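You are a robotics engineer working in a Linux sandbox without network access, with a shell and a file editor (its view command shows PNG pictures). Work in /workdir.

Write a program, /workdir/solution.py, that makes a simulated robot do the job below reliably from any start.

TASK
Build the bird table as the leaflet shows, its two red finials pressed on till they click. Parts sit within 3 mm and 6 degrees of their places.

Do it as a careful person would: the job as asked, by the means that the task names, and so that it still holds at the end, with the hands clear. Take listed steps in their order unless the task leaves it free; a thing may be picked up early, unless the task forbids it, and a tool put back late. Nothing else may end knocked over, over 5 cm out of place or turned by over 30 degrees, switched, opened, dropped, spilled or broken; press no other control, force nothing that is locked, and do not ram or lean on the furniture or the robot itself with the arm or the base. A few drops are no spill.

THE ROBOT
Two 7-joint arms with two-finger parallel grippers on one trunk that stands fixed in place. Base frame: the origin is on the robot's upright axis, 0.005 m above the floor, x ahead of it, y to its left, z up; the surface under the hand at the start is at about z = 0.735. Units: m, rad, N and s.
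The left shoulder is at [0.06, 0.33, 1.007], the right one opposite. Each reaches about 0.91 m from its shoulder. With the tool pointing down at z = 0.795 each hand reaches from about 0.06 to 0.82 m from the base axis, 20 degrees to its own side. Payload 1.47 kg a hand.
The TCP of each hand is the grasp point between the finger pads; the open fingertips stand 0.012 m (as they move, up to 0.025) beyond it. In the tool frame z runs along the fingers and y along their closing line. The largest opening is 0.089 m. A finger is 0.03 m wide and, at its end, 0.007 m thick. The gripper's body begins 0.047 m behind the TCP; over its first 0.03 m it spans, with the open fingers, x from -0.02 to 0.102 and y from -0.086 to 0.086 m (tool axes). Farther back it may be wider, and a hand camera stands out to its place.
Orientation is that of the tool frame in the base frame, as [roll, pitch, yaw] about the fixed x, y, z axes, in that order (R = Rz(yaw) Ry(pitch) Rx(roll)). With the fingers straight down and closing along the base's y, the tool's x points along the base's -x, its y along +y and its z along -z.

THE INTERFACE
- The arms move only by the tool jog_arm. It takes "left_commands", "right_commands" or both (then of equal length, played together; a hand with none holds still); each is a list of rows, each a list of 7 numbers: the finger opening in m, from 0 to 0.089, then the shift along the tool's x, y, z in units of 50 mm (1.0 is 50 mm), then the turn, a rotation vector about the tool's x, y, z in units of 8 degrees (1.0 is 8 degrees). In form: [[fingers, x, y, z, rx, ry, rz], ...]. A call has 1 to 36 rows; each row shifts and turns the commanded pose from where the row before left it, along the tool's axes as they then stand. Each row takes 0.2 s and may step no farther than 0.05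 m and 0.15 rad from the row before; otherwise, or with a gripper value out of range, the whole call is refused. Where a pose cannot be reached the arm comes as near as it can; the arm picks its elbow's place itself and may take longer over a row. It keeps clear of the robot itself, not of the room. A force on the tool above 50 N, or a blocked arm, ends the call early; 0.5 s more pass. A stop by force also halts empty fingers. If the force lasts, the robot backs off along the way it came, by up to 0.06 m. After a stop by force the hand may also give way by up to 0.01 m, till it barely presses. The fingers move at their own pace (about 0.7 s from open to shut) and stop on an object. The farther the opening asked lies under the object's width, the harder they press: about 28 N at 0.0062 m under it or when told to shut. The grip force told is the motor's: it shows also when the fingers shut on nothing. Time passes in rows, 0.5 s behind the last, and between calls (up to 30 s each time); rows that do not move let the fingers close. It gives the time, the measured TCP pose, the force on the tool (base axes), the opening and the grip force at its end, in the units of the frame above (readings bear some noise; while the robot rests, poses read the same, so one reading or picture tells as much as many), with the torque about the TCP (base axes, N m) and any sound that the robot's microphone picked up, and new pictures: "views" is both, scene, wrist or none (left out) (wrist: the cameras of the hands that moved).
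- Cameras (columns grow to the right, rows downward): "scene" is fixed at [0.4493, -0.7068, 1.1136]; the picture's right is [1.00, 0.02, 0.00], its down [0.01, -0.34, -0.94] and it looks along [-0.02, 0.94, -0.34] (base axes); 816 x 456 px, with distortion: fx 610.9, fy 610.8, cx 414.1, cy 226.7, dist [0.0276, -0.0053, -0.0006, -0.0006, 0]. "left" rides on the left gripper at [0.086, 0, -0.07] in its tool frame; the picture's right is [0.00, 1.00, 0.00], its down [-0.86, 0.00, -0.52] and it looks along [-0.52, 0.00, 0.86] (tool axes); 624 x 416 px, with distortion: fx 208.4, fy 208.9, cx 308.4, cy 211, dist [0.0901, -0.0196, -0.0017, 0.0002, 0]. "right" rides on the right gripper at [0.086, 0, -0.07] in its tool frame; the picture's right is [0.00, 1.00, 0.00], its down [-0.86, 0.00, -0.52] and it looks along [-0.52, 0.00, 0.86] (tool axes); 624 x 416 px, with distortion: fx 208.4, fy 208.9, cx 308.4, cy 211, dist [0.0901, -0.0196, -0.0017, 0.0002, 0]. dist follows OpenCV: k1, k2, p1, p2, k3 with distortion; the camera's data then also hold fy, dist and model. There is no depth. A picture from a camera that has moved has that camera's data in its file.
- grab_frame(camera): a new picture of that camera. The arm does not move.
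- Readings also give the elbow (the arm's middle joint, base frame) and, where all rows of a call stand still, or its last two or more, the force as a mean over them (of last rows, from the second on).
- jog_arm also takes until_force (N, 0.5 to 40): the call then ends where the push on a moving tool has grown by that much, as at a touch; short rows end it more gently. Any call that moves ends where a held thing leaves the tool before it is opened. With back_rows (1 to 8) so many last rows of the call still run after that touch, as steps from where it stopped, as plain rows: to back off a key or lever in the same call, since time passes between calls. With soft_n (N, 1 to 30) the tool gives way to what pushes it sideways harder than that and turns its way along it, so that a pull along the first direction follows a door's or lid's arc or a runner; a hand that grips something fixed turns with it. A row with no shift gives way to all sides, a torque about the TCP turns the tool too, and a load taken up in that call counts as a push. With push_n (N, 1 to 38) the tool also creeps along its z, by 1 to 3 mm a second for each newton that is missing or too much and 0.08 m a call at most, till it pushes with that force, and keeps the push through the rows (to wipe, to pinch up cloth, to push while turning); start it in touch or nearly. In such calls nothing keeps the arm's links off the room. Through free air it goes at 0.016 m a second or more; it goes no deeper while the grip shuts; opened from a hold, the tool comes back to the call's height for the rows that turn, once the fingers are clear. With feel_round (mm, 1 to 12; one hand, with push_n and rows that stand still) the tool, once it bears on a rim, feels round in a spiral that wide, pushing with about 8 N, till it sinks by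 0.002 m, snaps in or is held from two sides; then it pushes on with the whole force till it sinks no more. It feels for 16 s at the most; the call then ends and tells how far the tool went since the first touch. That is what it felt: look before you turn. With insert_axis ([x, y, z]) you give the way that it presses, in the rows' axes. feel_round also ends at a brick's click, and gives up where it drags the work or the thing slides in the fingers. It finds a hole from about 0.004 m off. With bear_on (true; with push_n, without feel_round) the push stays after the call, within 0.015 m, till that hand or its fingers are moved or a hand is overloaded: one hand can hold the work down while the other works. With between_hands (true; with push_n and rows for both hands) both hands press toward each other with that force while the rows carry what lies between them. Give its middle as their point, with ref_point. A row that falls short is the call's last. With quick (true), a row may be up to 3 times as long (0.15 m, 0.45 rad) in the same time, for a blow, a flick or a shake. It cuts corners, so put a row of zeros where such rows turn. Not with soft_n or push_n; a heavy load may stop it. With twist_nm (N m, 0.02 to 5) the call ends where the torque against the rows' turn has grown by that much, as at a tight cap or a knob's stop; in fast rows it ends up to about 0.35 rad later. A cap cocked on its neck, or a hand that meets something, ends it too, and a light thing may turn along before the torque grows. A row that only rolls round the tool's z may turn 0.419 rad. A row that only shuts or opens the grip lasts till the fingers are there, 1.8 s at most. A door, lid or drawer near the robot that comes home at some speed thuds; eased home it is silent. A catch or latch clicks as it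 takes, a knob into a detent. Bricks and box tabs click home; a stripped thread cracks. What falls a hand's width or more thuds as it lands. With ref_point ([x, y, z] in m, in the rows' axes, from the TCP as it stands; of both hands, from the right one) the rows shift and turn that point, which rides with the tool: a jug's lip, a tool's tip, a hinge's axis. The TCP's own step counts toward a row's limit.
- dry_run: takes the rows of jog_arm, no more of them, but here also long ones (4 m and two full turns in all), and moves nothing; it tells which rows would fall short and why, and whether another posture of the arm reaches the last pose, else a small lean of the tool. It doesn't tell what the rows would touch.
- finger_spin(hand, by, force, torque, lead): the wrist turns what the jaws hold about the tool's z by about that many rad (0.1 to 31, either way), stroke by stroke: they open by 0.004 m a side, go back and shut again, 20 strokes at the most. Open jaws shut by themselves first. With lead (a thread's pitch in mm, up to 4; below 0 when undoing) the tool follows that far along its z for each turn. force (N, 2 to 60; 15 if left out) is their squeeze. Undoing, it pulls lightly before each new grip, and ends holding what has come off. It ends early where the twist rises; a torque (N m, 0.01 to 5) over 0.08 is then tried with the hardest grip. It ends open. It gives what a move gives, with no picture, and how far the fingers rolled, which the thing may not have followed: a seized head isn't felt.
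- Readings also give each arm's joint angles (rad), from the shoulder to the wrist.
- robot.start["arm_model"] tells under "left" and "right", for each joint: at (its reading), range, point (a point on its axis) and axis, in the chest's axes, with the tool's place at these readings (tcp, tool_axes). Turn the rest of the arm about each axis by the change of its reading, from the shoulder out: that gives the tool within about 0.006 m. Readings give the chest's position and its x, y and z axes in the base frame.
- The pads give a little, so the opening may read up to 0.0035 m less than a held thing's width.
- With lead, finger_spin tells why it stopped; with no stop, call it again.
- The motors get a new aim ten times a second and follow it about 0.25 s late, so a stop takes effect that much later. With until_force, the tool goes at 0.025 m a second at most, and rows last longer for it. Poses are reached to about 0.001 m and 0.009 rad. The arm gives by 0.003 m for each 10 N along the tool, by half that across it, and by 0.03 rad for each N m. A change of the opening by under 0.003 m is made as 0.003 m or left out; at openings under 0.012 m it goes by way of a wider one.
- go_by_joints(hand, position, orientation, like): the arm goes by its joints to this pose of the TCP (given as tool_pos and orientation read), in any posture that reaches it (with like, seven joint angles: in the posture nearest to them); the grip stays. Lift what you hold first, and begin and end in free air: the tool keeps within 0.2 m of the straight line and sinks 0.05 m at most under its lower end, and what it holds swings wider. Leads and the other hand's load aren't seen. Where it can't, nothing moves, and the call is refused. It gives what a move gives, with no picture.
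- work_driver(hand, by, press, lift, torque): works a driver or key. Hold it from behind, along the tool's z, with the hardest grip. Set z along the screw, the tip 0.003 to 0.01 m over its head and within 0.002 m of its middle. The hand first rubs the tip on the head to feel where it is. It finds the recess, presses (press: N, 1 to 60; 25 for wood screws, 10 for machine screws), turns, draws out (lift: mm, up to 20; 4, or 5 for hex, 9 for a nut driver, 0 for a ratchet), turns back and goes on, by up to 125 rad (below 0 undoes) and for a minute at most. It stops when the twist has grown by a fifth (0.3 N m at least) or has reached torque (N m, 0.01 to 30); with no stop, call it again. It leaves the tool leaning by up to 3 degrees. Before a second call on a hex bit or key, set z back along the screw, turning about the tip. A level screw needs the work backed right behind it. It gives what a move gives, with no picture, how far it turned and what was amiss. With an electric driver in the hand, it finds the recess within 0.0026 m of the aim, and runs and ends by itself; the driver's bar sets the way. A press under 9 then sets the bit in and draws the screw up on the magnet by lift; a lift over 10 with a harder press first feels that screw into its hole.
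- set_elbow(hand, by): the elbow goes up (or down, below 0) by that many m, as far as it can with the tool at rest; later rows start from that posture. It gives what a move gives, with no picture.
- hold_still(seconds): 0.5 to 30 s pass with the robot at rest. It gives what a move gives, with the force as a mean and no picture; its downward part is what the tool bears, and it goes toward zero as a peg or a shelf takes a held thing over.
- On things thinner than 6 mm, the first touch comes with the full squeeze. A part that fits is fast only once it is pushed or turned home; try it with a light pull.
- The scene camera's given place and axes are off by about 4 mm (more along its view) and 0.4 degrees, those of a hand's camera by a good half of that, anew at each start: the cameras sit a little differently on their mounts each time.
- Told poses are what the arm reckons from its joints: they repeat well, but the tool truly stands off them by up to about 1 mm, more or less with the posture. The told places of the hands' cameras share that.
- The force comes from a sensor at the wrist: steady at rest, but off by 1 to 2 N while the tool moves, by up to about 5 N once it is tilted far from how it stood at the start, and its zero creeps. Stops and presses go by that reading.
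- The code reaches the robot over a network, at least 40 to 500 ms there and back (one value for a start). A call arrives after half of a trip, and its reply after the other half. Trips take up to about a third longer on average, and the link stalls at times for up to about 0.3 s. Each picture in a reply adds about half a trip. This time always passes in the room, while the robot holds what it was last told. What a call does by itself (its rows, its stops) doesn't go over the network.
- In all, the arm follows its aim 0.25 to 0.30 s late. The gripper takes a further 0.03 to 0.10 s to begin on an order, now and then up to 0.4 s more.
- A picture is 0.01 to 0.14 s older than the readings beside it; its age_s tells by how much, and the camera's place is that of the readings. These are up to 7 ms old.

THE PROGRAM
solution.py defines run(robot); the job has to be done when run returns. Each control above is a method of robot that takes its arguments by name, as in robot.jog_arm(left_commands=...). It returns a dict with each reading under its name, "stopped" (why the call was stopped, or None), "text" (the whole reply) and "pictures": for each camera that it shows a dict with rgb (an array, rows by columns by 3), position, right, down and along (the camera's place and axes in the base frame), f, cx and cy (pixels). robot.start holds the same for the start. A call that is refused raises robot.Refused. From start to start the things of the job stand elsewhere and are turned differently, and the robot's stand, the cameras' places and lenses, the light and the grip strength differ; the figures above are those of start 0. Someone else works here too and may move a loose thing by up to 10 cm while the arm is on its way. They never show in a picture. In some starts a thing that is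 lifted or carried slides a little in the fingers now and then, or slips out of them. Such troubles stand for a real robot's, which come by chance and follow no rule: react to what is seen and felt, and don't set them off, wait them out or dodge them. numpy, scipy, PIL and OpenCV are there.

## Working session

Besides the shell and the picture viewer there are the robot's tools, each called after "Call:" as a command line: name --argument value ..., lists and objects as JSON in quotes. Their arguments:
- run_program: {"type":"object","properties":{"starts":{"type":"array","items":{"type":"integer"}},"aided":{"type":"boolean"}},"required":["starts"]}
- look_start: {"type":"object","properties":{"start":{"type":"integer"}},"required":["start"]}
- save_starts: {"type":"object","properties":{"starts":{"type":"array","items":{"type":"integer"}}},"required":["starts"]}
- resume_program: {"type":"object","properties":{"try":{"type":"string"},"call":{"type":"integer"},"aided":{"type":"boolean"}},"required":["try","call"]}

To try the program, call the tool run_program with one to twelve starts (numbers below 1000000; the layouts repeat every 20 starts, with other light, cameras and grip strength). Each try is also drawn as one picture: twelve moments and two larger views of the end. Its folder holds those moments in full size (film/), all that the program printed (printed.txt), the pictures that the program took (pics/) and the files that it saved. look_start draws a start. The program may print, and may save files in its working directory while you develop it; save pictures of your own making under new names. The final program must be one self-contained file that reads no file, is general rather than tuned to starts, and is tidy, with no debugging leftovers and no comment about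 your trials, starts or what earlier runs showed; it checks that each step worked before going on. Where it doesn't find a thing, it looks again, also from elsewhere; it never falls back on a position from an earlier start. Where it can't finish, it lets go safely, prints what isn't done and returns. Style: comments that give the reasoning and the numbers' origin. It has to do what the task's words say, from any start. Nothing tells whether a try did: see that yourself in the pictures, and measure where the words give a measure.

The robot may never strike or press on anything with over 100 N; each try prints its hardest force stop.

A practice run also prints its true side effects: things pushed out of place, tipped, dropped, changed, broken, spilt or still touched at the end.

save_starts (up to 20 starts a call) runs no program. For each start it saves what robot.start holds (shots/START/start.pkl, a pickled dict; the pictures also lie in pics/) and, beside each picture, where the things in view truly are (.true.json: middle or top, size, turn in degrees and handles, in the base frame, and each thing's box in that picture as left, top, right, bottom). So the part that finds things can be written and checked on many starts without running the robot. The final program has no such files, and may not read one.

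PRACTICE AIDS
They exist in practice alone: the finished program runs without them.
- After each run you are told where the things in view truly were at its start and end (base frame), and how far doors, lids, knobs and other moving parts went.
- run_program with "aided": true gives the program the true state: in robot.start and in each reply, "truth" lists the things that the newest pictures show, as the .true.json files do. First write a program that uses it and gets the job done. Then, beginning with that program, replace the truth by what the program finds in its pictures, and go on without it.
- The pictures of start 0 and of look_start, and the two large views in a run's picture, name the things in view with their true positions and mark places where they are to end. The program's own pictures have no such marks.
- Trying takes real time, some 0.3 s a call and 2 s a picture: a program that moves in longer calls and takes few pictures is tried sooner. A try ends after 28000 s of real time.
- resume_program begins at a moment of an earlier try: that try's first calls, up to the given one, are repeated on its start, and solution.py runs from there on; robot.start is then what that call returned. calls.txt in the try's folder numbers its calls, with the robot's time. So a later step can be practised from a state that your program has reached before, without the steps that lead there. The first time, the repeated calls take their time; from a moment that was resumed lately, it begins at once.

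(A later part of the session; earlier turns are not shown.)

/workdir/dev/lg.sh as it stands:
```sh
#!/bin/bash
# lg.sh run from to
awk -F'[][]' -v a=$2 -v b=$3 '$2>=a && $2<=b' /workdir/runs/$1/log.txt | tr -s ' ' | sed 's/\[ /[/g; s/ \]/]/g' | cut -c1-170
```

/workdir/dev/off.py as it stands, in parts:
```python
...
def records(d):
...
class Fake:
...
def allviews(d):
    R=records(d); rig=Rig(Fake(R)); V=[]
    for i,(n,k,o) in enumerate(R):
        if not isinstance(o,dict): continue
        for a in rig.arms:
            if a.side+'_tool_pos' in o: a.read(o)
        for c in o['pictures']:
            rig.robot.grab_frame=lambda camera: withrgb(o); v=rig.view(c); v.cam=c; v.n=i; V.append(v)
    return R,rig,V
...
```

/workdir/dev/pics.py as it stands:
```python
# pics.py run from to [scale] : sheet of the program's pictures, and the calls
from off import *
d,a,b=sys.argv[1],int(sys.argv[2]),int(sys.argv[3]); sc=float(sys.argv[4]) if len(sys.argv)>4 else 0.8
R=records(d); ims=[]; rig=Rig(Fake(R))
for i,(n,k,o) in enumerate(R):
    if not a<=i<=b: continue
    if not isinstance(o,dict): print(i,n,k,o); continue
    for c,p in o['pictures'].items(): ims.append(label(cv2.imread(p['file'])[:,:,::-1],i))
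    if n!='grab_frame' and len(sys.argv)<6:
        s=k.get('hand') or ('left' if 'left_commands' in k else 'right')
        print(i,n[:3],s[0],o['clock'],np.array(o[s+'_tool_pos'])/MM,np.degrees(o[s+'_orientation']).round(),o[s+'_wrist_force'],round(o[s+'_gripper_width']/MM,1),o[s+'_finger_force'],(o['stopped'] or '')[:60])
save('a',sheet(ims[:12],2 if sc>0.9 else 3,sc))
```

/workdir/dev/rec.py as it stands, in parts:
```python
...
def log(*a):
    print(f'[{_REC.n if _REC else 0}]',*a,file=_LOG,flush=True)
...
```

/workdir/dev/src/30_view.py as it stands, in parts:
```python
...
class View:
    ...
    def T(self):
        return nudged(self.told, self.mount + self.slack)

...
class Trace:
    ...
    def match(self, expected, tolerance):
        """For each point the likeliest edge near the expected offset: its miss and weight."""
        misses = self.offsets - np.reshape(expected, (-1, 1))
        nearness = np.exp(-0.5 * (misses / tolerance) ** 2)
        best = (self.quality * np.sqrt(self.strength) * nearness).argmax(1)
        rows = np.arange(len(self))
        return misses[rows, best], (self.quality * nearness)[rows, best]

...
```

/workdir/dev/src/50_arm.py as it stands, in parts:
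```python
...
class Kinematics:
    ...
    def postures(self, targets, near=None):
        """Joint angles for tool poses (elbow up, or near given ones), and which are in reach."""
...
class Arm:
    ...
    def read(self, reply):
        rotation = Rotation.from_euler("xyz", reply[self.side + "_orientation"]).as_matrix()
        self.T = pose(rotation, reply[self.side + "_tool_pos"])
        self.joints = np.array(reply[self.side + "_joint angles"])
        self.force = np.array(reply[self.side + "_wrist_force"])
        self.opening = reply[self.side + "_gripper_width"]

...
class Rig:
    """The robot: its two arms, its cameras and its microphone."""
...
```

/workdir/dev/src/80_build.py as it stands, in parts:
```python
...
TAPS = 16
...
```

View /workdir/start0/pics/000_scene.png

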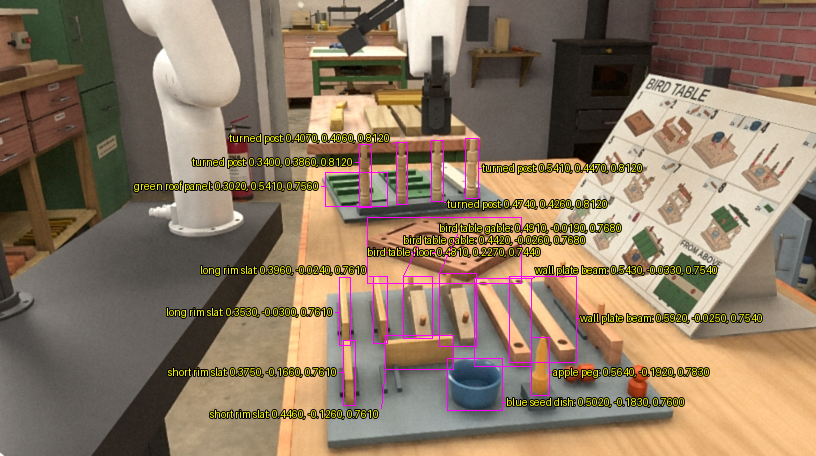

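```bash
cd /workdir && dev/lg.sh 012_start62 0 2000 | grep -v -E "floor|mates|confirm|gripped" | cut -c1-140 | head -230
```

```text
[13] found 0.59 tray [532.06 499.73 737.41] [0.52 0.04 -0.58]
[13] found 0.55 tray [510.37 -66.97 735.61] [0.23 0.17 0.5]
[13] found 0.79 leaflet [851.35 249.58 868.91] [0.38 0.24 -93.53]
[30] found 0.7 roof panel [542.64 534.62 752.8] [-0.19 0.19 -90.65]
[30] found 0.69 roof panel [420.67 536.08 752.94] [0.04 0.13 -90.74]
[30] found 0.83 ridge cap [644.77 533.46 754.72] [0.1 -0.08 89.35]
[30] found 0.6 ridge beam [653.09 -29.84 768.81] [-1.19 -0.03 90.6]
[30] found 0.78 wall plate [603.95 -26.27 750.66] [-1.94 -0. 90.57]
[30] found 0.76 wall plate [553.7 -26.78 750.72] [-0.57 0.01 90.55]
[30] found 0.69 gable [454.26 -5.71 764.18] [-0.01 -0.03 90.5]
[30] found 0.7 gable [504.47 -5.26 764.24] [-0.53 -0.01 90.51]
[30] found 0.67 post [480.55 375.46 809.1] [-0.03 -0.04 -0.01]
[30] found 0.64 post [410.7 376.26 809.23] [0.01 0. -0.01]
[30] found 0.63 post [550.48 374.62 809.17] [-0. -0. 0.]
[30] found 0.6 post [620.48 373.72 809.3] [0. -0.01 -0.]
[30] found 0.79 long slat [409. 3.77 757.77] [0.44 -0.09 90.46]
[30] found 0.75 long slat [365.96 3.31 757.85] [0.8 -0.14 90.65]
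[30] found 0.75 short slat [410.24 -133.33 757.76] [0.48 0.12 90.6]
[30] found 0.69 short slat [367.57 -133.91 757.89] [-1.05 0.86 90.88]
[30] found 0.65 apple peg [551.09 -186.85 779.24] [-0.01 -0. -0.03]
[30] found 0.71 seed dish [478.79 -172.78 755.75] [-0.01 -0. 0.03]
[30] found 0.77 finial [653.45 -185.93 758.85] [-0. -0. 3.98]
[30] found 0.76 finial [603.24 -186.42 759.03] [-0. -0. 3.29]
[30] [0.62, 0.28, 0.38, 0.33]
[30] [0.37, 0.3, 0.7, 0.48]
[30] table 0.7319303648084367 {'scene': array([-0.25, 1.17, -8.6 , 0.3 , -0.02, -0.22]), 'left': array([1.88, -0.46, -2.79, -0.2 , 0.21, -0.
[30] PLAN short slat left True 0.5 [0, 0] [-0. 0. 37.27]
[38] rival 0.59 seed dish [478.47 -173.24 758.01] [-0.01 0. 0.11]
[40] SETBACK a seed dish has moved
[50] found 0.75 seed dish [479.09 -172.73 754.98] [0. 0. 0.01]
[50] PLAN short slat left True 0.5 [0, 0] [-0. 0. 37.27]
[60] in hand 0.8 [0.16 0.16 0. 0.05 -0.18 0.07] loose 0.8 [0.37 0.12 -0.35 0.05 -0.45 0.14] 8.0
[64] in hand 0.84 [0.02 -0.11 0. 0.01 0.13 0.08] loose 0.8 [-0.09 -0.04 0.15 0.01 0.18 -0.03] 8.0
[66] in hand 0.82 [-0.12 0.16 -0. 0.03 -0.06 0.08] loose 0.83 [-0.1 0.12 -0.12 0.04 -0.1 0.14] 8.0
[68] rim 0 [0.05 -0.07 -1.94]
[69] push 0 [0.23 -0.33 5.86] [0.1 -0.1 -0.3]
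[71] rim 1 [0.68 -0.78 -1.64]
[72] push 1 [0.87 -0.9 6.36] [-0.1 -0.2 0.2]
[74] rim 2 [0.65 -0.17 -2.14]
[75] push 2 [0.73 -0.28 -0.24] [0.5 -0.4 0.4]
[75] TAPS short slat 3 -0.2
[78] sits 0.76 0.3 [0.2 0.21 -0.]
[78] PLAN short slat left True 0.5 [0, 0] [-0. 0. 37.27]
[89] in hand 0.77 [-0.08 -0.08 -0. 0.07 0.04 -0.05] loose 0.77 [-0.48 -0.08 0.83 0.07 0.47 -0.05] 8.0
[93] in hand 0.79 [-0.17 -0.13 -0. 0.03 -0.11 -0.06] loose 0.81 [-0.43 -0.13 0.16 0.02 -0.39 -0.06] 8.0
[95] in hand 0.77 [0.01 0.31 -0. 0.02 -0.18 0.15] loose 0.78 [0.35 0.26 -0.7 0.04 -0.56 0.27] 8.0
[97] rim 0 [0.26 -0.09 -2.2]
[98] push 0 [-0.25 0.05 5.6] [0.2 0. -0.2]
[100] rim 1 [-0.25 0.05 -2.6]
[101] push 1 [-0.25 0.05 5.1] [0. -0.3 -0.3]
[104] push 2 [-0.29 -0.36 -0.1] [0.4 0. 0.2]
[104] TAPS short slat 3 -0.1
[107] sits 0.73 0.4 [-0.08 -0.32 0.]
[107] PLAN long slat left True 0.5 [0, 0] [-0. 0. 37.27]
[118] in hand 0.86 [-0.04 0.23 -0. 0.16 -0.22 0.16] loose 0.86 [0.05 0.23 -0.28 0.16 -0.21 0.16] 8.0
[122] in hand 0.73 [0.29 -0.02 0. 0.01 0.12 -0.12] loose 0.74 [0.43 -0.03 -0.09 0.04 0.26 -0.13] 8.0
[124] in hand 0.81 [-0.31 -0.25 -0. 0.08 0.07 -0.04] loose 0.81 [-0.44 -0.25 0.07 0.07 0.02 -0.03] 8.0
[127] push 0 [0.54 -0.07 -0.33] [0.2 -0.4 0.1]
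[127] TAPS long slat 1 -0.3
[130] sits 0.76 0.2 [0.08 -0.01 0.]
[130] PLAN long slat left True 0.5 [0, 0] [-0. 0. 37.27]
[139] in hand 0.82 [0.16 -0.1 0. 0.16 -0.03 0.11] loose 0.82 [0.23 -0.1 -0.04 0.15 -0.02 0.11] 8.0
[143] in hand 0.83 [-0.16 0.28 -0. 0.03 -0. 0.09] loose 0.82 [0. 0.29 -0.52 0.06 0.25 0.08] 8.0
[145] in hand 0.83 [0.18 0.1 0. 0.02 0.05 0.08] loose 0.82 [0.43 0.11 -0.33 -0.02 0.29 0.09] 8.0
[148] push 0 [0.05 -0.33 -0.65] [0.2 -0.4 0.8]
[148] TAPS long slat 1 -0.7
[151] sits 0.8 0.5 [-0.38 -0.1 -0.]
[151] PLAN apple peg right True 1.5 [0, 0] [-0. 0. 30.99]
[163] in hand 0.62 [-0.07 0.3 -0. 0.23 0.31 -0.] loose 0.67 [-1.06 0.3 0.9 0.21 1.79 0.01] 16.0
[167] in hand 0.53 [0.19 0.1 0. 0.06 0.05 -0.] loose 0.58 [-1.86 0.09 2.13 0.11 2.43 -0.] 16.0
[169] in hand 0.56 [-0.18 -0.25 -0. -0.16 0.19 0.] loose 0.62 [-1.63 -0.26 1.23 -0.1 2.14 0.] 16.0
[171] rim 0 [-0.05 0.07 -2.4]
[172] push 0 [0.18 0.15 -0.4] [0.1 0. 0.8]
[172] TAPS apple peg 1 -0.4
[175] sits 0.66 0.2 [-0.15 0.14 -0.01]
[175] PLAN seed dish left True 0.4 [0, 0] [-0. 0. 33.54]
[186] in hand 0.49 [-0.04 0.24 -0. 0. 0.24 0.] loose 0.56 [1.78 0.24 -4.2 0.07 -0.81 0.01] 53.6
[190] in hand 0.34 [-0.24 -0.38 -0. 0.05 0.35 -0.] loose 0.4 [0.95 -0.4 -4. 0.12 -2.66 0.] 53.6
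[192] in hand 0.33 [-0.07 -0.17 -0. 0.28 0.37 -0.] loose 0.39 [1.48 0.19 -2.28 0.07 2.47 -0.] 53.6
[195] push 0 [0.33 0.39 -1.56] [0.4 0. 0.1]
[195] TAPS seed dish 1 -1.6
[198] sits 0.73 0.3 [0.12 0.31 0.03]
[198] PLAN post left True 0.4 [0, 0] [-0. 0. 93.49]
[209] in hand 0.72 [-0.03 -0.02 0. 0.16 0.2 0.] loose 0.72 [-0.96 -0.03 0.72 0.17 0.73 0.] 20.1
[213] in hand 0.61 [0.11 0.11 0. 0.07 -0.11 -0.] loose 0.62 [-0.26 0.1 0.45 0.04 0.06 0.01] 20.1
[215] in hand 0.66 [-0.12 -0.15 -0. -0.1 0.02 0.] loose 0.67 [-0.65 -0.15 0.41 -0.1 0.25 -0.] 20.1
[217] rim 0 [-0.3 0.1 -1.63]
[218] push 0 [0.2 0.14 -0.03] [0.4 0. 0.4]
[218] TAPS post 1 -0.0
[221] sits 0.56 0.6 [0.54 0.15 0.01]
[221] PLAN post left True 0.4 [0, 0] [-0. 0. 93.49]
[232] in hand 0.7 [-0.31 0.04 -0. -0.21 0.04 0.] loose 0.69 [-0.71 0.04 0.1 -0.21 0.25 0.] 20.1
[236] in hand 0.58 [-0.06 -0.21 -0. -0.17 0.06 0.] loose 0.59 [-0.08 -0.22 0.14 -0.17 0.59 0.] 20.1
[238] in hand 0.5 [0.32 -0.03 0. 0.03 -0.24 0.] loose 0.52 [0.29 -0.03 0.24 0.05 -0.22 0.] 20.1
[241] push 0 [-0.03 -0.91 -0.01] [0. -0.6 0.]
[241] TAPS post 1 -0.0
[244] sits 0.47 0.5 [0.49 -0.14 0.]
[244] PLAN post left True 0.4 [0, 0] [-0. 0. 93.49]
[255] in hand 0.72 [0.27 -0.05 0. -0.22 0.25 0.] loose 0.71 [-0.31 -0.05 0.66 -0.22 0.68 0.] 20.1
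[259] in hand 0.64 [0.32 0.09 0. 0.01 -0.17 0.] loose 0.66 [-0.16 0.08 0.67 0.01 0.07 0.01] 20.1
[261] in hand 0.66 [0.13 0.05 0. 0.03 0.14 -0.] loose 0.67 [0.18 0.05 0.02 0. 0.19 0.] 20.1
[264] push 0 [0.49 0.74 -0.61] [0.3 -0.5 0.4]
[264] TAPS post 1 -0.6
[267] sits 0.54 0.3 [0.29 0.02 0.]
[267] PLAN post left True 0.4 [0, 0] [-0. 0. 93.49]
[278] in hand 0.69 [-0.22 -0.31 -0. 0.06 0.28 -0.] loose 0.72 [-1.04 -0.32 0.47 0.05 0.8 0.03] 20.1
[282] in hand 0.61 [-0.08 0.55 -0. 0.02 0.02 0.] loose 0.61 [-0.31 0.55 0.15 0.01 0.12 0.] 20.1
[284] in hand 0.52 [-0.08 0.01 -0. -0.02 -0.02 0.] loose 0.53 [-0.15 0.01 0. -0.04 -0.04 0.] 20.1
[286] rim 0 [0.09 -0.29 -2.05]
[287] push 0 [-0.05 -0.68 12.25] [0.5 -0.6 0.1]
[289] rim 1 [0.16 -0.6 -1.85]
[290] push 1 [-0.06 -0.89 -0.45] [0.1 -0.3 0.5]
[290] TAPS post 2 -0.5
[293] sits 0.5 0.4 [-0.33 0.07 -0.01]
[293] PLAN wall plate left True 0.9 [0, 0] [-0. 0. 30.5]
[304] in hand 0.82 [-0.07 0.1 -0. -0.01 -0.3 -0.09] loose 0.83 [-0.25 0.11 -0.81 -0.02 0.27 -0.08] 18.0
[308] in hand 0.8 [-0.01 -0.15 0. -0.03 0.32 0.17] loose 0.78 [-0.03 -0.15 -0.1 -0.03 0.41 0.17] 18.0
[310] in hand 0.82 [0.32 -0.17 -0. -0.03 0.02 -0.08] loose 0.82 [0.34 -0.17 -0.2 -0.03 0.13 -0.07] 18.0
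[313] push 0 [0.14 0.79 -0.21] [0.2 -0.5 0.1]
[313] TAPS wall plate 1 -0.2
[316] sits 0.88 0.6 [0.38 0.39 -0.03]
[316] PLAN wall plate left True 0.9 [0, 0] [-0. 0. 30.5]
[326] in hand 0.83 [0. 0.04 -0. -0.02 -0.13 -0.02] loose 0.83 [-0.16 0.05 -0.75 -0.02 0.4 -0.] 18.0
[329] in hand 0.76 [-0.05 -0.11 -0. -0.04 -0.11 -0.08] loose 0.79 [-0.2 -0.05 -1.02 -0.04 0.59 -0.02] 18.0
[331] in hand 0.8 [-0.24 0.27 -0. -0.02 0.01 0.06] loose 0.82 [-0.43 0.3 -0.8 -0.02 0.61 0.08] 18.0
[334] push 0 [-0.3 -0.62 -0.54] [0.6 -0.1 0.6]
[334] TAPS wall plate 1 -0.5
[337] sits 0.81 0.4 [-0.32 -0.11 -0.05]
[337] PLAN gable left True 0.4 [0, 0] [-0. 0. 35.5]
[347] in hand 0.74 [0.04 0.02 -0. 0.06 0.12 -0.] loose 0.78 [0.23 0.04 -0.54 0.04 0.02 -0.01] 18.0
[351] in hand 0.78 [-0.07 0.18 -0.01 0.07 -0.18 -0.05] loose 0.78 [0.05 0.19 -0.28 0.08 -0.18 -0.07] 18.0
[353] in hand 0.72 [-0.06 0.16 -0.01 0.09 -0.03 -0.] loose 0.73 [0.16 0.16 -0.41 0.12 0.02 0.] 18.0
[356] push 0 [0.41 0.04 0.21] [0.7 -0.3 0.7]
[356] TAPS gable 1 0.2
[359] sits 0.71 0.5 [-0.38 -0.15 -0.01]
[359] PLAN gable left True 0.4 [0, 0] [-0. 0. 35.5]
[370] in hand 0.8 [0.06 0.16 0. -0. 0.01 0.04] loose 0.8 [0.06 0.16 0. -0. 0. 0.04] 18.0
[374] in hand 0.8 [-0.3 -0.08 0. -0.12 -0.14 -0.04] loose 0.8 [-0.39 -0.09 0.1 -0.1 -0.19 -0.04] 18.0
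[376] in hand 0.75 [0.24 0.07 0.01 0.02 0.15 0.07] loose 0.76 [0.14 0.06 0.24 0.02 0.09 0.07] 18.0
[379] push 0 [-0.53 0.23 -0.4] [0.7 -0.3 0.2]
[379] TAPS gable 1 -0.4
[382] sits 0.69 0.5 [0.5 0.06 -0.03]
[382] PLAN ridge beam left True 0.7 [0, 0] [-0. 0. 35.46]
[393] in hand 0.65 [0.03 -0.05 0. -0.21 -0.09 0.1] loose 0.69 [0.09 -0.03 -0.49 -0.27 -1. 0.08] 13.9
[397] in hand 0.67 [0.01 0.15 -0. -0.02 0.05 -0.01] loose 0.67 [0.28 0.13 1.07 0.05 -1.39 -0.03] 13.9
[399] in hand 0.66 [0.14 -0.07 0. -0.06 -0.19 -0.01] loose 0.74 [1.19 -0.06 0.47 -0.1 0.89 0.04] 13.9
[399] SLID
[402] push 0 [0.23 0.42 -0.9] [0.4 0.3 0.6]
[402] TAPS ridge beam 1 -0.9
[405] sits 0.76 0.6 [0.57 0.11 0.03]
[405] PLAN roof panel left True 3.1 [0, 28] [-0. -0. 37.26]
[416] in hand 0.71 [-0.34 0.13 -0.03 -0.01 0.04 -0.06] loose 0.73 [-0.23 0.22 -0.36 0.02 0. -0.04] 13.9
[420] in hand 0.63 [-0.51 0.3 -0.02 0.01 0.28 0.07] loose 0.71 [-0.24 0.03 -0.73 0.05 0.34 0.08] 13.9
[420] SLID
[422] in hand 0.64 [0.28 -0.21 0.03 0.17 0.01 -0.04] loose 0.69 [0.11 -0.25 0.51 0.09 -0.15 -0.08] 13.9
[425] push 0 [-0.52 -0.72 9.15] [0.3 -0.6 -0.5]
[426] SETBACK the left arm has no clear way
[426] PLAN roof panel left True 3.4 [0, 28] [-0. -0. 37.26]
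[427] SETBACK the left arm has no clear way
[427] PLAN roof panel left True 3.4 [0, 28] [-0. -0. 37.26]
[428] SETBACK the left arm has no clear way
[428] PLAN roof panel left True 3.4 [0, 28] [-0. -0. 37.26]
[429] SETBACK the left arm has no clear way
[429] Traceback (most recent call last):
[429] wall 1043 in calls 725 cpu 85
```

```bash
cd /workdir/dev && timeout 100 python pics.py 012_start62 412 429 1.0
```

```text
412 jog l 619.3 [420.8 535.6 780.6] [180.  -0. 180.] [1.0, 0.2, -0.3] 24.0 0.0 
414 jog l 620.7 [420.8 535.7 780.3] [180.  -0. 179.] [0.7, 0.0, 0.1] 13.9 18.8 
415 jog l 621.9 [420.3 535.4 810.4] [180.  -0. 179.] [0.9, 0.0, -1.1] 13.9 20.1 
417 jog l 625.1 [ 421.   536.2 1019.7] [180.  -0. 179.] [0.9, 0.0, -1.2] 13.9 19.3 
418 go_ l 628.6 [ 584.1  229.6 1020.9] [180.  28.   6.] [0.7, -0.4, -1.1] 13.9 19.6 
419 jog l 630.1 [625.9 222.  944.1] [180.  28.   6.] [0.9, -0.1, -0.9] 13.9 19.7 
421 jog l 631.5 [618.4 220.8 927.8] [180.  28.   6.] [0.8, -0.6, -0.8] 13.9 19.8 
423 jog l 632.7 [616.3 220.6 924.4] [180.  28.   6.] [1.0, -0.4, -0.6] 13.9 19.4 
424 jog l 635.1 [614.1 220.5 918.7] [-180.   29.    6.] [0.4, -0.6, -0.7] 13.9 19.2 
425 jog l 636.6 [613.1 220.  916.4] [-180.   29.    6.] [0.3, -0.6, -0.5] 13.9 19.4 
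426 jog l 638.4 [625.9 220.9 936.7] [-180.   29.    6.] [0.7, -0.7, -0.9] 13.9 19.4 
427 jog l 639.8 [626.1 220.9 936.9] [-180.   28.    6.] [0.7, -0.5, -0.1] 23.6 0.1 
428 jog l 640.9 [626.1 220.9 937. ] [-180.   28.    6.] [0.8, -0.6, 0.2] 23.6 0.1 
429 jog l 642.1 [626.1 220.8 937. ] [-180.   28.    6.] [0.8, -0.7, 0.1] 23.6 0.2 
```

View /workdir/tmp/a.png

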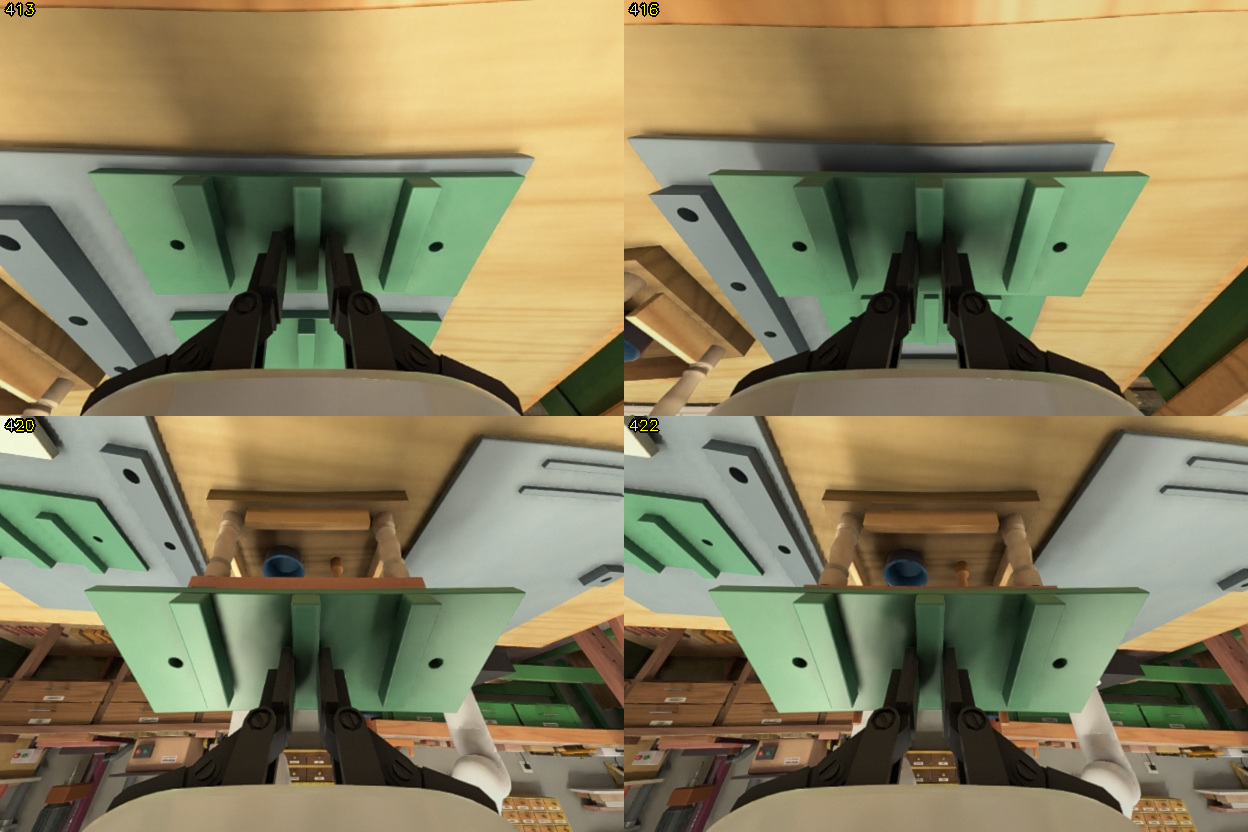

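```bash
cd /workdir/dev && cat > txt.py <<'E'
from off import *
R=records(sys.argv[1])
for i in map(int,sys.argv[2:]):
    n,k,o=R[i]; print(i,n,{a:(b if 'commands' not in a else (len(b),np.sum(b,0)[1:]*[50,50,50,8,8,8])) for a,b in k.items()})
    print(o if isinstance(o,str) else o['text'][:700]); print(' stopped:',None if isinstance(o,str) else o['stopped'])
E
python txt.py 012_start62 424 425 426; python - <<'E'
import sys; sys.argv=['']
from off import *
import re,collections
C=collections.Counter()
for r in [60,62,63,64,65,66,67,68,69,70,71,72]:
    for n,k,o in records(f'012_start{r}')[1:]:
        if isinstance(o,str): C[n,'REF',o[:200]]+=1; continue
        if n=='grab_frame': continue
        ls=[l for l in o['text'].split('\n') if not re.match(r'(clock|left_|right_|chest)',l)]
        C[n,re.sub(r'-?[\d.]+','#',' | '.join(ls))[:330],re.sub(r'-?[\d.]+','#',str(o['stopped']))[:40]]+=1
for k,v in C.most_common(): print(v,k)
E
```

```text
424 jog_arm {'left_commands': (9, array([ 0.04, -0.02,  6.74,  0.  ,  0.  ,  0.  ])), 'until_force': 3.0}
clock: 635.1
left_tool_pos: [0.6141, 0.2205, 0.9187]
left_orientation: [-3.142, 0.498, 0.108]
left_wrist_force: [0.4, -0.6, -0.7]
left_moment: [0.1, 0.06, -0.02]
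left_gripper_width: 0.0139
left_finger_force: 19.2
left_joint angles: [0.14, 1.379, 0.098, -0.056, 0.054, 2.297, 0.314]
left_elbow: [0.354, 0.2838, 1.0111]
right_tool_pos: [0.3295, -0.5502, 1.0701]
right_orientation: [-3.14, 0.003, -1.573]
right_wrist_force: [0.3, 0.0, 0.4]
right_moment: [0.03, 0.05, 0.0]
right_gripper_width: 0.026
right_finger_force: 0.0
right_joint angles: [-0.681, -0.442, -0.005, 2.171, 0.002, 1.414, 0.885]
right_elbow: [-0.001, -0.2809, 1.2941]
left joints allow a turn about the tool's z of: [3.316, -2.618]
ches
 stopped: None
425 jog_arm {'left_commands': (14, array([ 0.1 , -0.06, 17.67,  0.  ,  0.  ,  0.  ])), 'until_force': 6.0}
clock: 636.6
left_tool_pos: [0.6131, 0.22, 0.9164]
left_orientation: [-3.142, 0.498, 0.108]
left_wrist_force: [0.3, -0.6, -0.5]
left_moment: [0.13, 0.09, -0.05]
left_gripper_width: 0.0139
left_finger_force: 19.4
left_joint angles: [0.141, 1.393, 0.098, -0.077, 0.054, 2.302, 0.316]
left_elbow: [0.3542, 0.283, 1.0069]
left hand out of reach, approached as far as the arm can: row 4 (row 4: joint 4 at its end (1 is at the shoulder); short by 0.003 m and 0.0 rad)
right_tool_pos: [0.3295, -0.5503, 1.0701]
right_orientation: [-3.14, 0.003, -1.573]
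right_wrist_force: [0.4, -0.2, 0.4]
right_moment: [0.04, 0.06, 0.0]
right_gripper_width: 0.026
right_finger_force: 0.0
right_joint angles: [-0.681, -0.44
 stopped: None
426 jog_arm {'left_commands': (1, array([  0.94,   0.81, -24.41,   0.  ,   0.  ,   0.  ]))}
clock: 638.4
left_tool_pos: [0.6259, 0.2209, 0.9367]
left_orientation: [-3.14, 0.499, 0.108]
left_wrist_force: [0.7, -0.7, -0.9]
left_moment: [0.11, 0.07, -0.05]
left_gripper_width: 0.0139
left_finger_force: 19.4
left_joint angles: [0.117, 1.131, 0.089, 0.361, 0.061, 2.131, 0.3]
left_elbow: [0.345, 0.2921, 1.0841]
right_tool_pos: [0.3295, -0.5503, 1.0701]
right_orientation: [-3.14, 0.003, -1.573]
right_wrist_force: [0.1, -0.2, 0.2]
right_moment: [0.04, 0.03, 0.01]
right_gripper_width: 0.026
right_finger_force: 0.1
right_joint angles: [-0.681, -0.442, -0.005, 2.171, 0.002, 1.414, 0.885]
right_elbow: [-0.001, -0.2809, 1.2941]
left joints allow a turn about the tool's z of: [3.491, -2.793]
ches
 stopped: None
1795 ('jog_arm', "left joints allow a turn about the tool's z of: [#, #]", 'None')
702 ('go_by_joints', '', 'None')
550 ('jog_arm', "right joints allow a turn about the tool's z of: [#, #]", 'None')
282 ('jog_arm', "left joints allow a turn about the tool's z of: [#, #] | stopped in row # (left hand): the force on the tool changed by as much as was asked; the commanded pose now lies on the row's line, as far along as the tool got", 'stopped in row # (left hand): the force ')
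111 ('jog_arm', "right joints allow a turn about the tool's z of: [#, #] | stopped in row # (right hand): the force on the tool changed by as much as was asked; the commanded pose now lies on the row's line, as far along as the tool got", 'stopped in row # (right hand): the force')
4 ('go_by_joints', 'REF', 'it found no way there; nothing moved')
1 ('jog_arm', "left hand out of reach, approached as far as the arm can: row # (row #: joint # at its end (# is at the shoulder); short by # m and # rad) | left joints allow a turn about the tool's z of: [#, #]", 'None')
1 ('jog_arm', "right joints allow a turn about the tool's z of: [#, #] | heard: thud", 'None')
1 ('go_by_joints', 'stopped (left hand): the held thing left the tool; the commanded pose is now the measured one', 'stopped (left hand): the held thing left')
1 ('go_by_joints', 'heard: thud | stopped (right hand): the held thing left the tool; the commanded pose is now the measured one', 'stopped (right hand): the held thing lef')
```

```bash
cd /workdir/dev && python - <<'E'
import sys; sys.argv=['']
from off import *
R=records('012_start62'); rig=Rig(Fake(R)); a=rig.arms[0]
print(a.kinematics.low,a.kinematics.high)
for i in range(415,427):
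    n,k,o=R[i]
    if n=='grab_frame': continue
    a.read(o); q,g=a.kinematics.postures(a.T[None])
    print(i,n[:3],a.joints,np.array(k.get('like',[])),'mine',q[0],g)
# statistics: joint 4 minimum per run
for r in [60,62,63,64,65,66,67,68,69,70,71,72]:
    R=records(f'012_start{r}'); L=[]
    for i,(n,k,o) in enumerate(R):
        if isinstance(o,dict) and n!='grab_frame':
            for s in('left','right'):
                if o[s+'_joint angles'][3]<0.6: L.append((i,n[:3],s[0],o[s+'_joint angles'][3]))
    print(r,L[:12])
E
```

```text
[-3.05 -2.02 -3.05 -0.05 -3.05 -1.66 -3.05] [3.05 2.06 3.05 3.16 3.05 3.11 3.05]
415 jog [-0.5   0.09 -0.02  2.44 -0.    0.61  2.62] [] mine [-0.51  0.09 -0.    2.44 -0.    0.61  2.62] [ True]
417 jog [-0.49 -0.21 -0.03  2.11 -0.01  1.24  2.62] [] mine [-0.52 -0.21  0.    2.11 -0.    1.24  2.61] [ True]
418 go_ [0.11 0.75 0.04 0.79 0.11 2.07 0.28] [0.13 0.74 0.01 0.81 0.12 2.07 0.27] mine [0.13 0.75 0.01 0.79 0.12 2.07 0.27] [ True]
419 jog [0.13 1.13 0.04 0.35 0.1  2.14 0.29] [] mine [0.13 1.07 0.01 0.45 0.12 2.1  0.28] [False]
421 jog [0.13 1.32 0.1  0.04 0.05 2.27 0.31] [] mine [0.13 0.92 0.01 0.77 0.12 1.93 0.26] [ True]
423 jog [ 0.14  1.35  0.1  -0.01  0.05  2.28  0.31] [] mine [0.14 0.9  0.01 0.81 0.12 1.91 0.26] [ True]
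424 jog [ 0.14  1.38  0.1  -0.06  0.05  2.3   0.31] [] mine [0.14 0.89 0.01 0.86 0.12 1.88 0.26] [ True]
425 jog [ 0.14  1.39  0.1  -0.08  0.05  2.3   0.32] [] mine [0.14 0.88 0.01 0.88 0.12 1.87 0.26] [ True]
426 jog [0.12 1.13 0.09 0.36 0.06 2.13 0.3 ] [] mine [0.13 1.08 0.01 0.46 0.12 2.09 0.28] [False]
60 []
62 [(419, 'jog', 'l', 0.349), (421, 'jog', 'l', 0.035), (423, 'jog', 'l', -0.009), (424, 'jog', 'l', -0.056), (425, 'jog', 'l', -0.077), (426, 'jog', 'l', 0.361), (427, 'jog', 'l', 0.363), (428, 'jog', 'l', 0.363), (429, 'jog', 'l', 0.363)]
63 []
64 [(478, 'jog', 'l', 0.585), (480, 'jog', 'l', 0.585)]
65 []
66 []
67 []
68 []
69 []
70 []
71 []
72 []
```

```bash
cd /workdir && cat > dev/ev.sh <<'E'
#!/bin/bash
# ev.sh run : only the notable events
grep -E "PLAN|SLID|SETBACK|TAPS|NOT SIT|LOST|REFUSED|STOPPED|HEARD|rival|Error|touched|wall [0-9]" /workdir/runs/$1/log.txt | tr -s ' ' | sed 's/\[ /[/g; s/ \]/]/g' | cut -c1-110
E
chmod +x dev/ev.sh; for r in 64 66; do echo == $r; dev/ev.sh 012_start$r; done
```

```text
== 64
[30] PLAN short slat right True 1.1 [14, 15] [4.47 0. 40.68]
[44] SLID
[46] SLID
[49] TAPS short slat 1 -0.8
[52] PLAN short slat left True 0.5 [0, 0] [-0. 0. 37.27]
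[59] rival 0.54 seed dish [488.45 -327.19 771.02] [-0.04 0.01 0.06]
[61] SETBACK a seed dish has moved
[72] PLAN short slat left True 0.5 [0, 0] [-0. 0. 37.27]
[97] TAPS short slat 3 -0.7
[100] PLAN long slat left True 0.5 [0, 0] [-0. 0. 37.27]
[120] TAPS long slat 1 -0.2
[123] PLAN long slat left True 0.5 [0, 0] [-0. 0. 37.27]
[143] TAPS long slat 1 -0.1
[146] PLAN apple peg right True 1.1 [0, 0] [-0. 0. 30.99]
[154] rival 0.56 seed dish [489.76 -326.14 770.68] [-0. -0. 0.02]
[156] SETBACK a seed dish has moved
[167] PLAN apple peg right True 1.1 [0, 0] [-0. 0. 30.99]
[181] SLID
[200] TAPS apple peg 5 -3.2
[203] PLAN seed dish right True 1.0 [14, 14] [-2.73 0. 33.18]
[221] TAPS seed dish 1 -0.5
[224] PLAN post left True 0.9 [14, 15] [3.49 0. 93.03]
[244] TAPS post 1 -0.1
[247] PLAN post left True 0.9 [14, 15] [-3.49 0. 93.03]
[267] TAPS post 1 -0.2
[270] PLAN post left True 0.4 [0, 0] [-0. 0. 93.49]
[290] TAPS post 1 -0.2
[293] PLAN post left True 0.9 [14, 14] [-3.49 0. 93.03]
[301] rival 0.58 ridge cap [853.89 404.51 762.8] [-5.04 1.2 63.24]
[303] SETBACK a ridge cap has moved
[315] PLAN post left True 0.9 [14, 14] [-3.49 0. 93.03]
[334] TAPS post 1 -0.2
[337] PLAN wall plate left True 3.9 [29, 30] [1.77 0. 32.57]
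[357] TAPS wall plate 1 -0.1
[360] PLAN wall plate right True 0.9 [0, 0] [-0. 0. 30.5]
[378] TAPS wall plate 1 -0.1
[381] PLAN gable right True 1.1 [14, 15] [3.49 0. 35.04]
[400] TAPS gable 1 -0.2
[403] PLAN gable left True 0.4 [0, 0] [-0. 0. 35.5]
[419] SLID
[424] TAPS gable 1 -0.5
[427] PLAN ridge beam right True 1.8 [14, 15] [4.52 0. 38.87]
[441] SLID
[443] SLID
[455] TAPS ridge beam 4 -1.1
[458] PLAN roof panel left True 3.1 [14, 13] [0. -5.43 39.48]
[476] TAPS roof panel 1 -0.5
[479] PLAN roof panel left True 2.4 [0, 27] [-0. 0. 37.26]
[497] TAPS roof panel 1 -0.2
[500] SETBACK no hand can get at a ridge cap
[500] SETBACK no hand can get at a ridge cap
[500] SETBACK no hand can get at a ridge cap
[500] SETBACK no hand can get at a ridge cap
[501] wall 1481 in calls 1166 cpu 90
== 66
[31] PLAN short slat left True 0.5 [0, 0] [-0. 0. 37.27]
[50] TAPS short slat 1 -0.2
[53] PLAN short slat left True 0.5 [1, 0] [-0. 0. 37.27]
[71] TAPS short slat 1 -0.8
[74] PLAN long slat left True 0.5 [0, 0] [-0. 0. 37.27]
[99] TAPS long slat 3 0.1
[102] PLAN long slat left True 0.5 [0, 0] [-0. 0. 37.27]
[123] TAPS long slat 2 -0.1
[126] PLAN apple peg right True 1.6 [15, 14] [-4. 0. 32.77]
[147] TAPS apple peg 1 -1.0
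[150] PLAN seed dish left True 0.5 [0, 0] [-0. 0. 33.54]
[170] TAPS seed dish 1 0.0
[173] PLAN post left True 0.4 [0, 0] [-0. 0. 93.49]
[195] TAPS post 2 -0.1
[198] PLAN post left True 0.4 [0, 0] [-0. 0. 93.49]
[218] TAPS post 1 -0.1
[221] PLAN post left True 0.4 [0, 0] [-0. 0. 93.49]
[241] TAPS post 1 -0.3
[244] PLAN post left True 0.9 [0, 0] [-0. 0. 93.49]
[264] TAPS post 1 0.1
[267] PLAN wall plate left True 0.9 [0, 0] [-0. 0. 30.5]
[287] TAPS wall plate 1 -0.1
[290] PLAN wall plate left True 0.9 [2, 0] [-0. 0. 30.5]
[295] touched on the way down [-0.15 0.39 9.55 0.05 0.11 0.18] [0.3 0.2 0.4]
[297] SETBACK the fingers met something by the wall plate
[297] PLAN wall plate left True 0.9 [2, 0] [-0. 0. 30.5]
[300] rival 0.95 wall plate [593.82 -118.71 764.44] [-2.65 0.3 93.62]
[300] SETBACK a wall plate has moved
[311] PLAN wall plate left True 1.6 [3, 0] [-9.5 0. 30.5]
[330] TAPS wall plate 1 -0.2
[333] PLAN gable left True 0.4 [0, 0] [-0. 0. 35.5]
[352] TAPS gable 1 -0.4
[355] PLAN gable left True 0.4 [0, 0] [-0. 0. 35.5]
[375] TAPS gable 1 -0.1
[378] PLAN ridge beam left True 0.7 [1, 0] [-0. 0. 35.46]
[418] TAPS ridge beam 7 -1.1
[421] PLAN roof panel left True 2.4 [0, 27] [-0. 0. 37.26]
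[440] TAPS roof panel 1 0.1
[443] PLAN roof panel left True 2.4 [0, 27] [-0. 0. 37.26]
[461] TAPS roof panel 1 0.1
[464] PLAN ridge cap left True 1.4 [0, 0] [-0. 0. 26.56]
[482] TAPS ridge cap 1 -0.5
[485] PLAN finial right True 4.1 [29, 29] [-1.04 0. 32.3]
[497] REFUSED go_by_joints it found no way there; nothing moved
[503] SETBACK go_by_joints was refused: it found no way there; nothing moved
[503] PLAN finial right True 4.1 [29, 29] [-1.04 0. 32.3]
[514] REFUSED go_by_joints it found no way there; nothing moved
[520] SETBACK go_by_joints was refused: it found no way there; nothing moved
[520] PLAN finial right True 4.1 [29, 29] [-1.04 0. 32.3]
[531] REFUSED go_by_joints it found no way there; nothing moved
[537] SETBACK go_by_joints was refused: it found no way there; nothing moved
[537] PLAN finial right True 4.0 [29, 29] [-1.04 0. 32.3]
[546] SLID
[548] REFUSED go_by_joints it found no way there; nothing moved
[550] SLID
[554] SETBACK go_by_joints was refused: it found no way there; nothing moved
[555] wall 1498 in calls 1192 cpu 88
```

```bash
cd /workdir && for r in 65 68 71; do echo == $r; dev/ev.sh 012_start$r; done; cd dev; python txt.py 012_start66 497; timeout 100 python pics.py 012_start66 486 499 0.66
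```

```text
== 65
[30] PLAN short slat left True 0.5 [0, 0] [-0. 0. 37.27]
[50] TAPS short slat 1 0.2
[53] PLAN short slat left True 0.5 [0, 0] [-0. 0. 37.27]
[64] STOPPED stopped (left hand): the held thing left the tool; the commanded pose is now the measured one
[66] LOST 0.0
[66] SETBACK a short slat has moved
[76] SETBACK no hand can get at a short slat
[76] SETBACK no hand can get at a short slat
[76] SETBACK no hand can get at a short slat
[77] wall 424 in calls 144 cpu 63
== 68
[30] PLAN short slat left True 1.2 [15, 14] [-4.47 0. 40.68]
[56] TAPS short slat 3 -0.6
[59] PLAN short slat left True 0.5 [0, 0] [-0. 0. 37.27]
[64] rival 0.8 short slat [342.54 -244.42 756.14] [-0.29 -1.34 76.48]
[64] SETBACK a short slat has moved
[74] PLAN short slat left True 0.5 [0, 0] [-0. 0. 37.27]
[78] rival 0.84 short slat [342.63 -244.51 756.24] [-0.27 -2.66 76.55]
[78] SETBACK a short slat has moved
[88] PLAN short slat left True 0.5 [0, 0] [-0. 0. 37.27]
[92] rival 0.84 short slat [342.63 -244.58 756.44] [-0.05 -2.12 76.67]
[92] SETBACK a short slat has moved
[102] PLAN short slat left True 0.5 [0, 0] [-0. 0. 37.27]
[109] rival 0.45 seed dish [439.24 -311.57 759.73] [-0.03 0.02 0.17]
[111] SETBACK a seed dish has moved
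[122] wall 554 in calls 251 cpu 68
== 71
[32] PLAN short slat left True 1.1 [15, 14] [-4.47 0. 40.68]
[56] TAPS short slat 3 0.2
[59] PLAN short slat right True 0.5 [2, 0] [-0. 0. 37.27]
[78] TAPS short slat 1 -0.5
[81] PLAN long slat left True 0.5 [0, 0] [-0. 0. 37.27]
[105] TAPS long slat 3 -0.3
[108] PLAN long slat left True 0.5 [0, 0] [-0. 0. 37.27]
[128] TAPS long slat 1 0.3
[131] PLAN apple peg right True 1.6 [14, 15] [4. 0. 32.77]
[143] SLID
[152] TAPS apple peg 1 -1.2
[155] PLAN seed dish right True 0.4 [0, 0] [-0. 0. 33.54]
[160] rival 0.54 seed dish [570.67 -240.59 775.89] [-0.02 0.02 0.02]
[160] SETBACK a seed dish has moved
[170] PLAN seed dish right True 0.4 [0, 0] [-0. 0. 33.54]
[173] rival 0.61 seed dish [573.96 -239.33 772.27] [-0. -0.01 0.13]
[173] SETBACK a seed dish has moved
[183] PLAN seed dish right True 0.4 [0, 0] [-0. 0. 33.54]
[186] rival 0.62 seed dish [573.74 -239.05 772.43] [-0. -0. 0.05]
[186] SETBACK a seed dish has moved
[196] PLAN seed dish right True 0.4 [0, 0] [-0. 0. 33.54]
[199] rival 0.61 seed dish [574.02 -239.3 772.09] [-0. -0. 0.06]
[199] SETBACK a seed dish has moved
[210] wall 703 in calls 404 cpu 73
497 go_by_joints {'hand': 'right', 'position': [0.6104301430313069, 0.19963233653549187, 1.002570473596138], 'like': [0.8255538638628155, 0.721465104691837, -0.01357797619648898, 1.0939473079120163, -0.2738040741418372, 0.8659319804800204, -2.5661381226032987], 'orientation': [3.1415186043737484, 0.5224984806959778, -2.77004729971074]}
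it found no way there; nothing moved
 stopped: None
486 jog r 834.5 [ 330.1 -549.6 1070.1] [-180.   -0.  -90.] [0.6, -0.2, 0.2] 28.4 0.1 
487 go_ l 839.4 [ 330.   550.2 1070.4] [180.  -0.  90.] [-0.1, 0.4, -0.1] 46.1 0.1 
488 go_ r 842.2 [ 631.5 -253.2  836.8] [-180.   30. -102.] [0.8, -0.2, 0.1] 28.4 0.0 
490 jog r 844.6 [ 632.9 -247.9  829.4] [-180.   30. -102.] [0.7, -0.4, 0.2] 28.4 0.1 
491 jog r 847.8 [ 638.4 -225.5  790.5] [-180.   30. -102.] [0.5, -0.4, 0.1] 28.4 0.0 
493 jog r 849.6 [ 638.4 -225.7  790.6] [-180.   30. -102.] [0.7, -0.4, 0.4] 17.7 19.7 
494 jog r 851.2 [ 638.  -225.9  820.2] [-180.   30. -102.] [0.6, -0.6, 0.2] 17.7 19.5 
496 jog r 853.9 [ 638.  -225.9  939.6] [-180.   30. -102.] [1.0, -0.2, -0.3] 17.7 19.8 
497 go_by_joints {'hand': 'right', 'position': [0.6104301430313069, 0.19963233653549187, 1.002570473596138], 'like': [0.8255538638628155, 0.721465104691837, -0.01357797619648898, 1.0939473079120163, -0.2738040741418372, 0.8659319804800204, -2.5661381226032987], 'orientation': [3.1415186043737484, 0.5224984806959778, -2.77004729971074]} it found no way there; nothing moved
498 go_ r 855.6 [ 638.1 -226.2  815.4] [-180.   30. -102.] [0.8, -0.4, 0.2] 17.7 20.1 
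```

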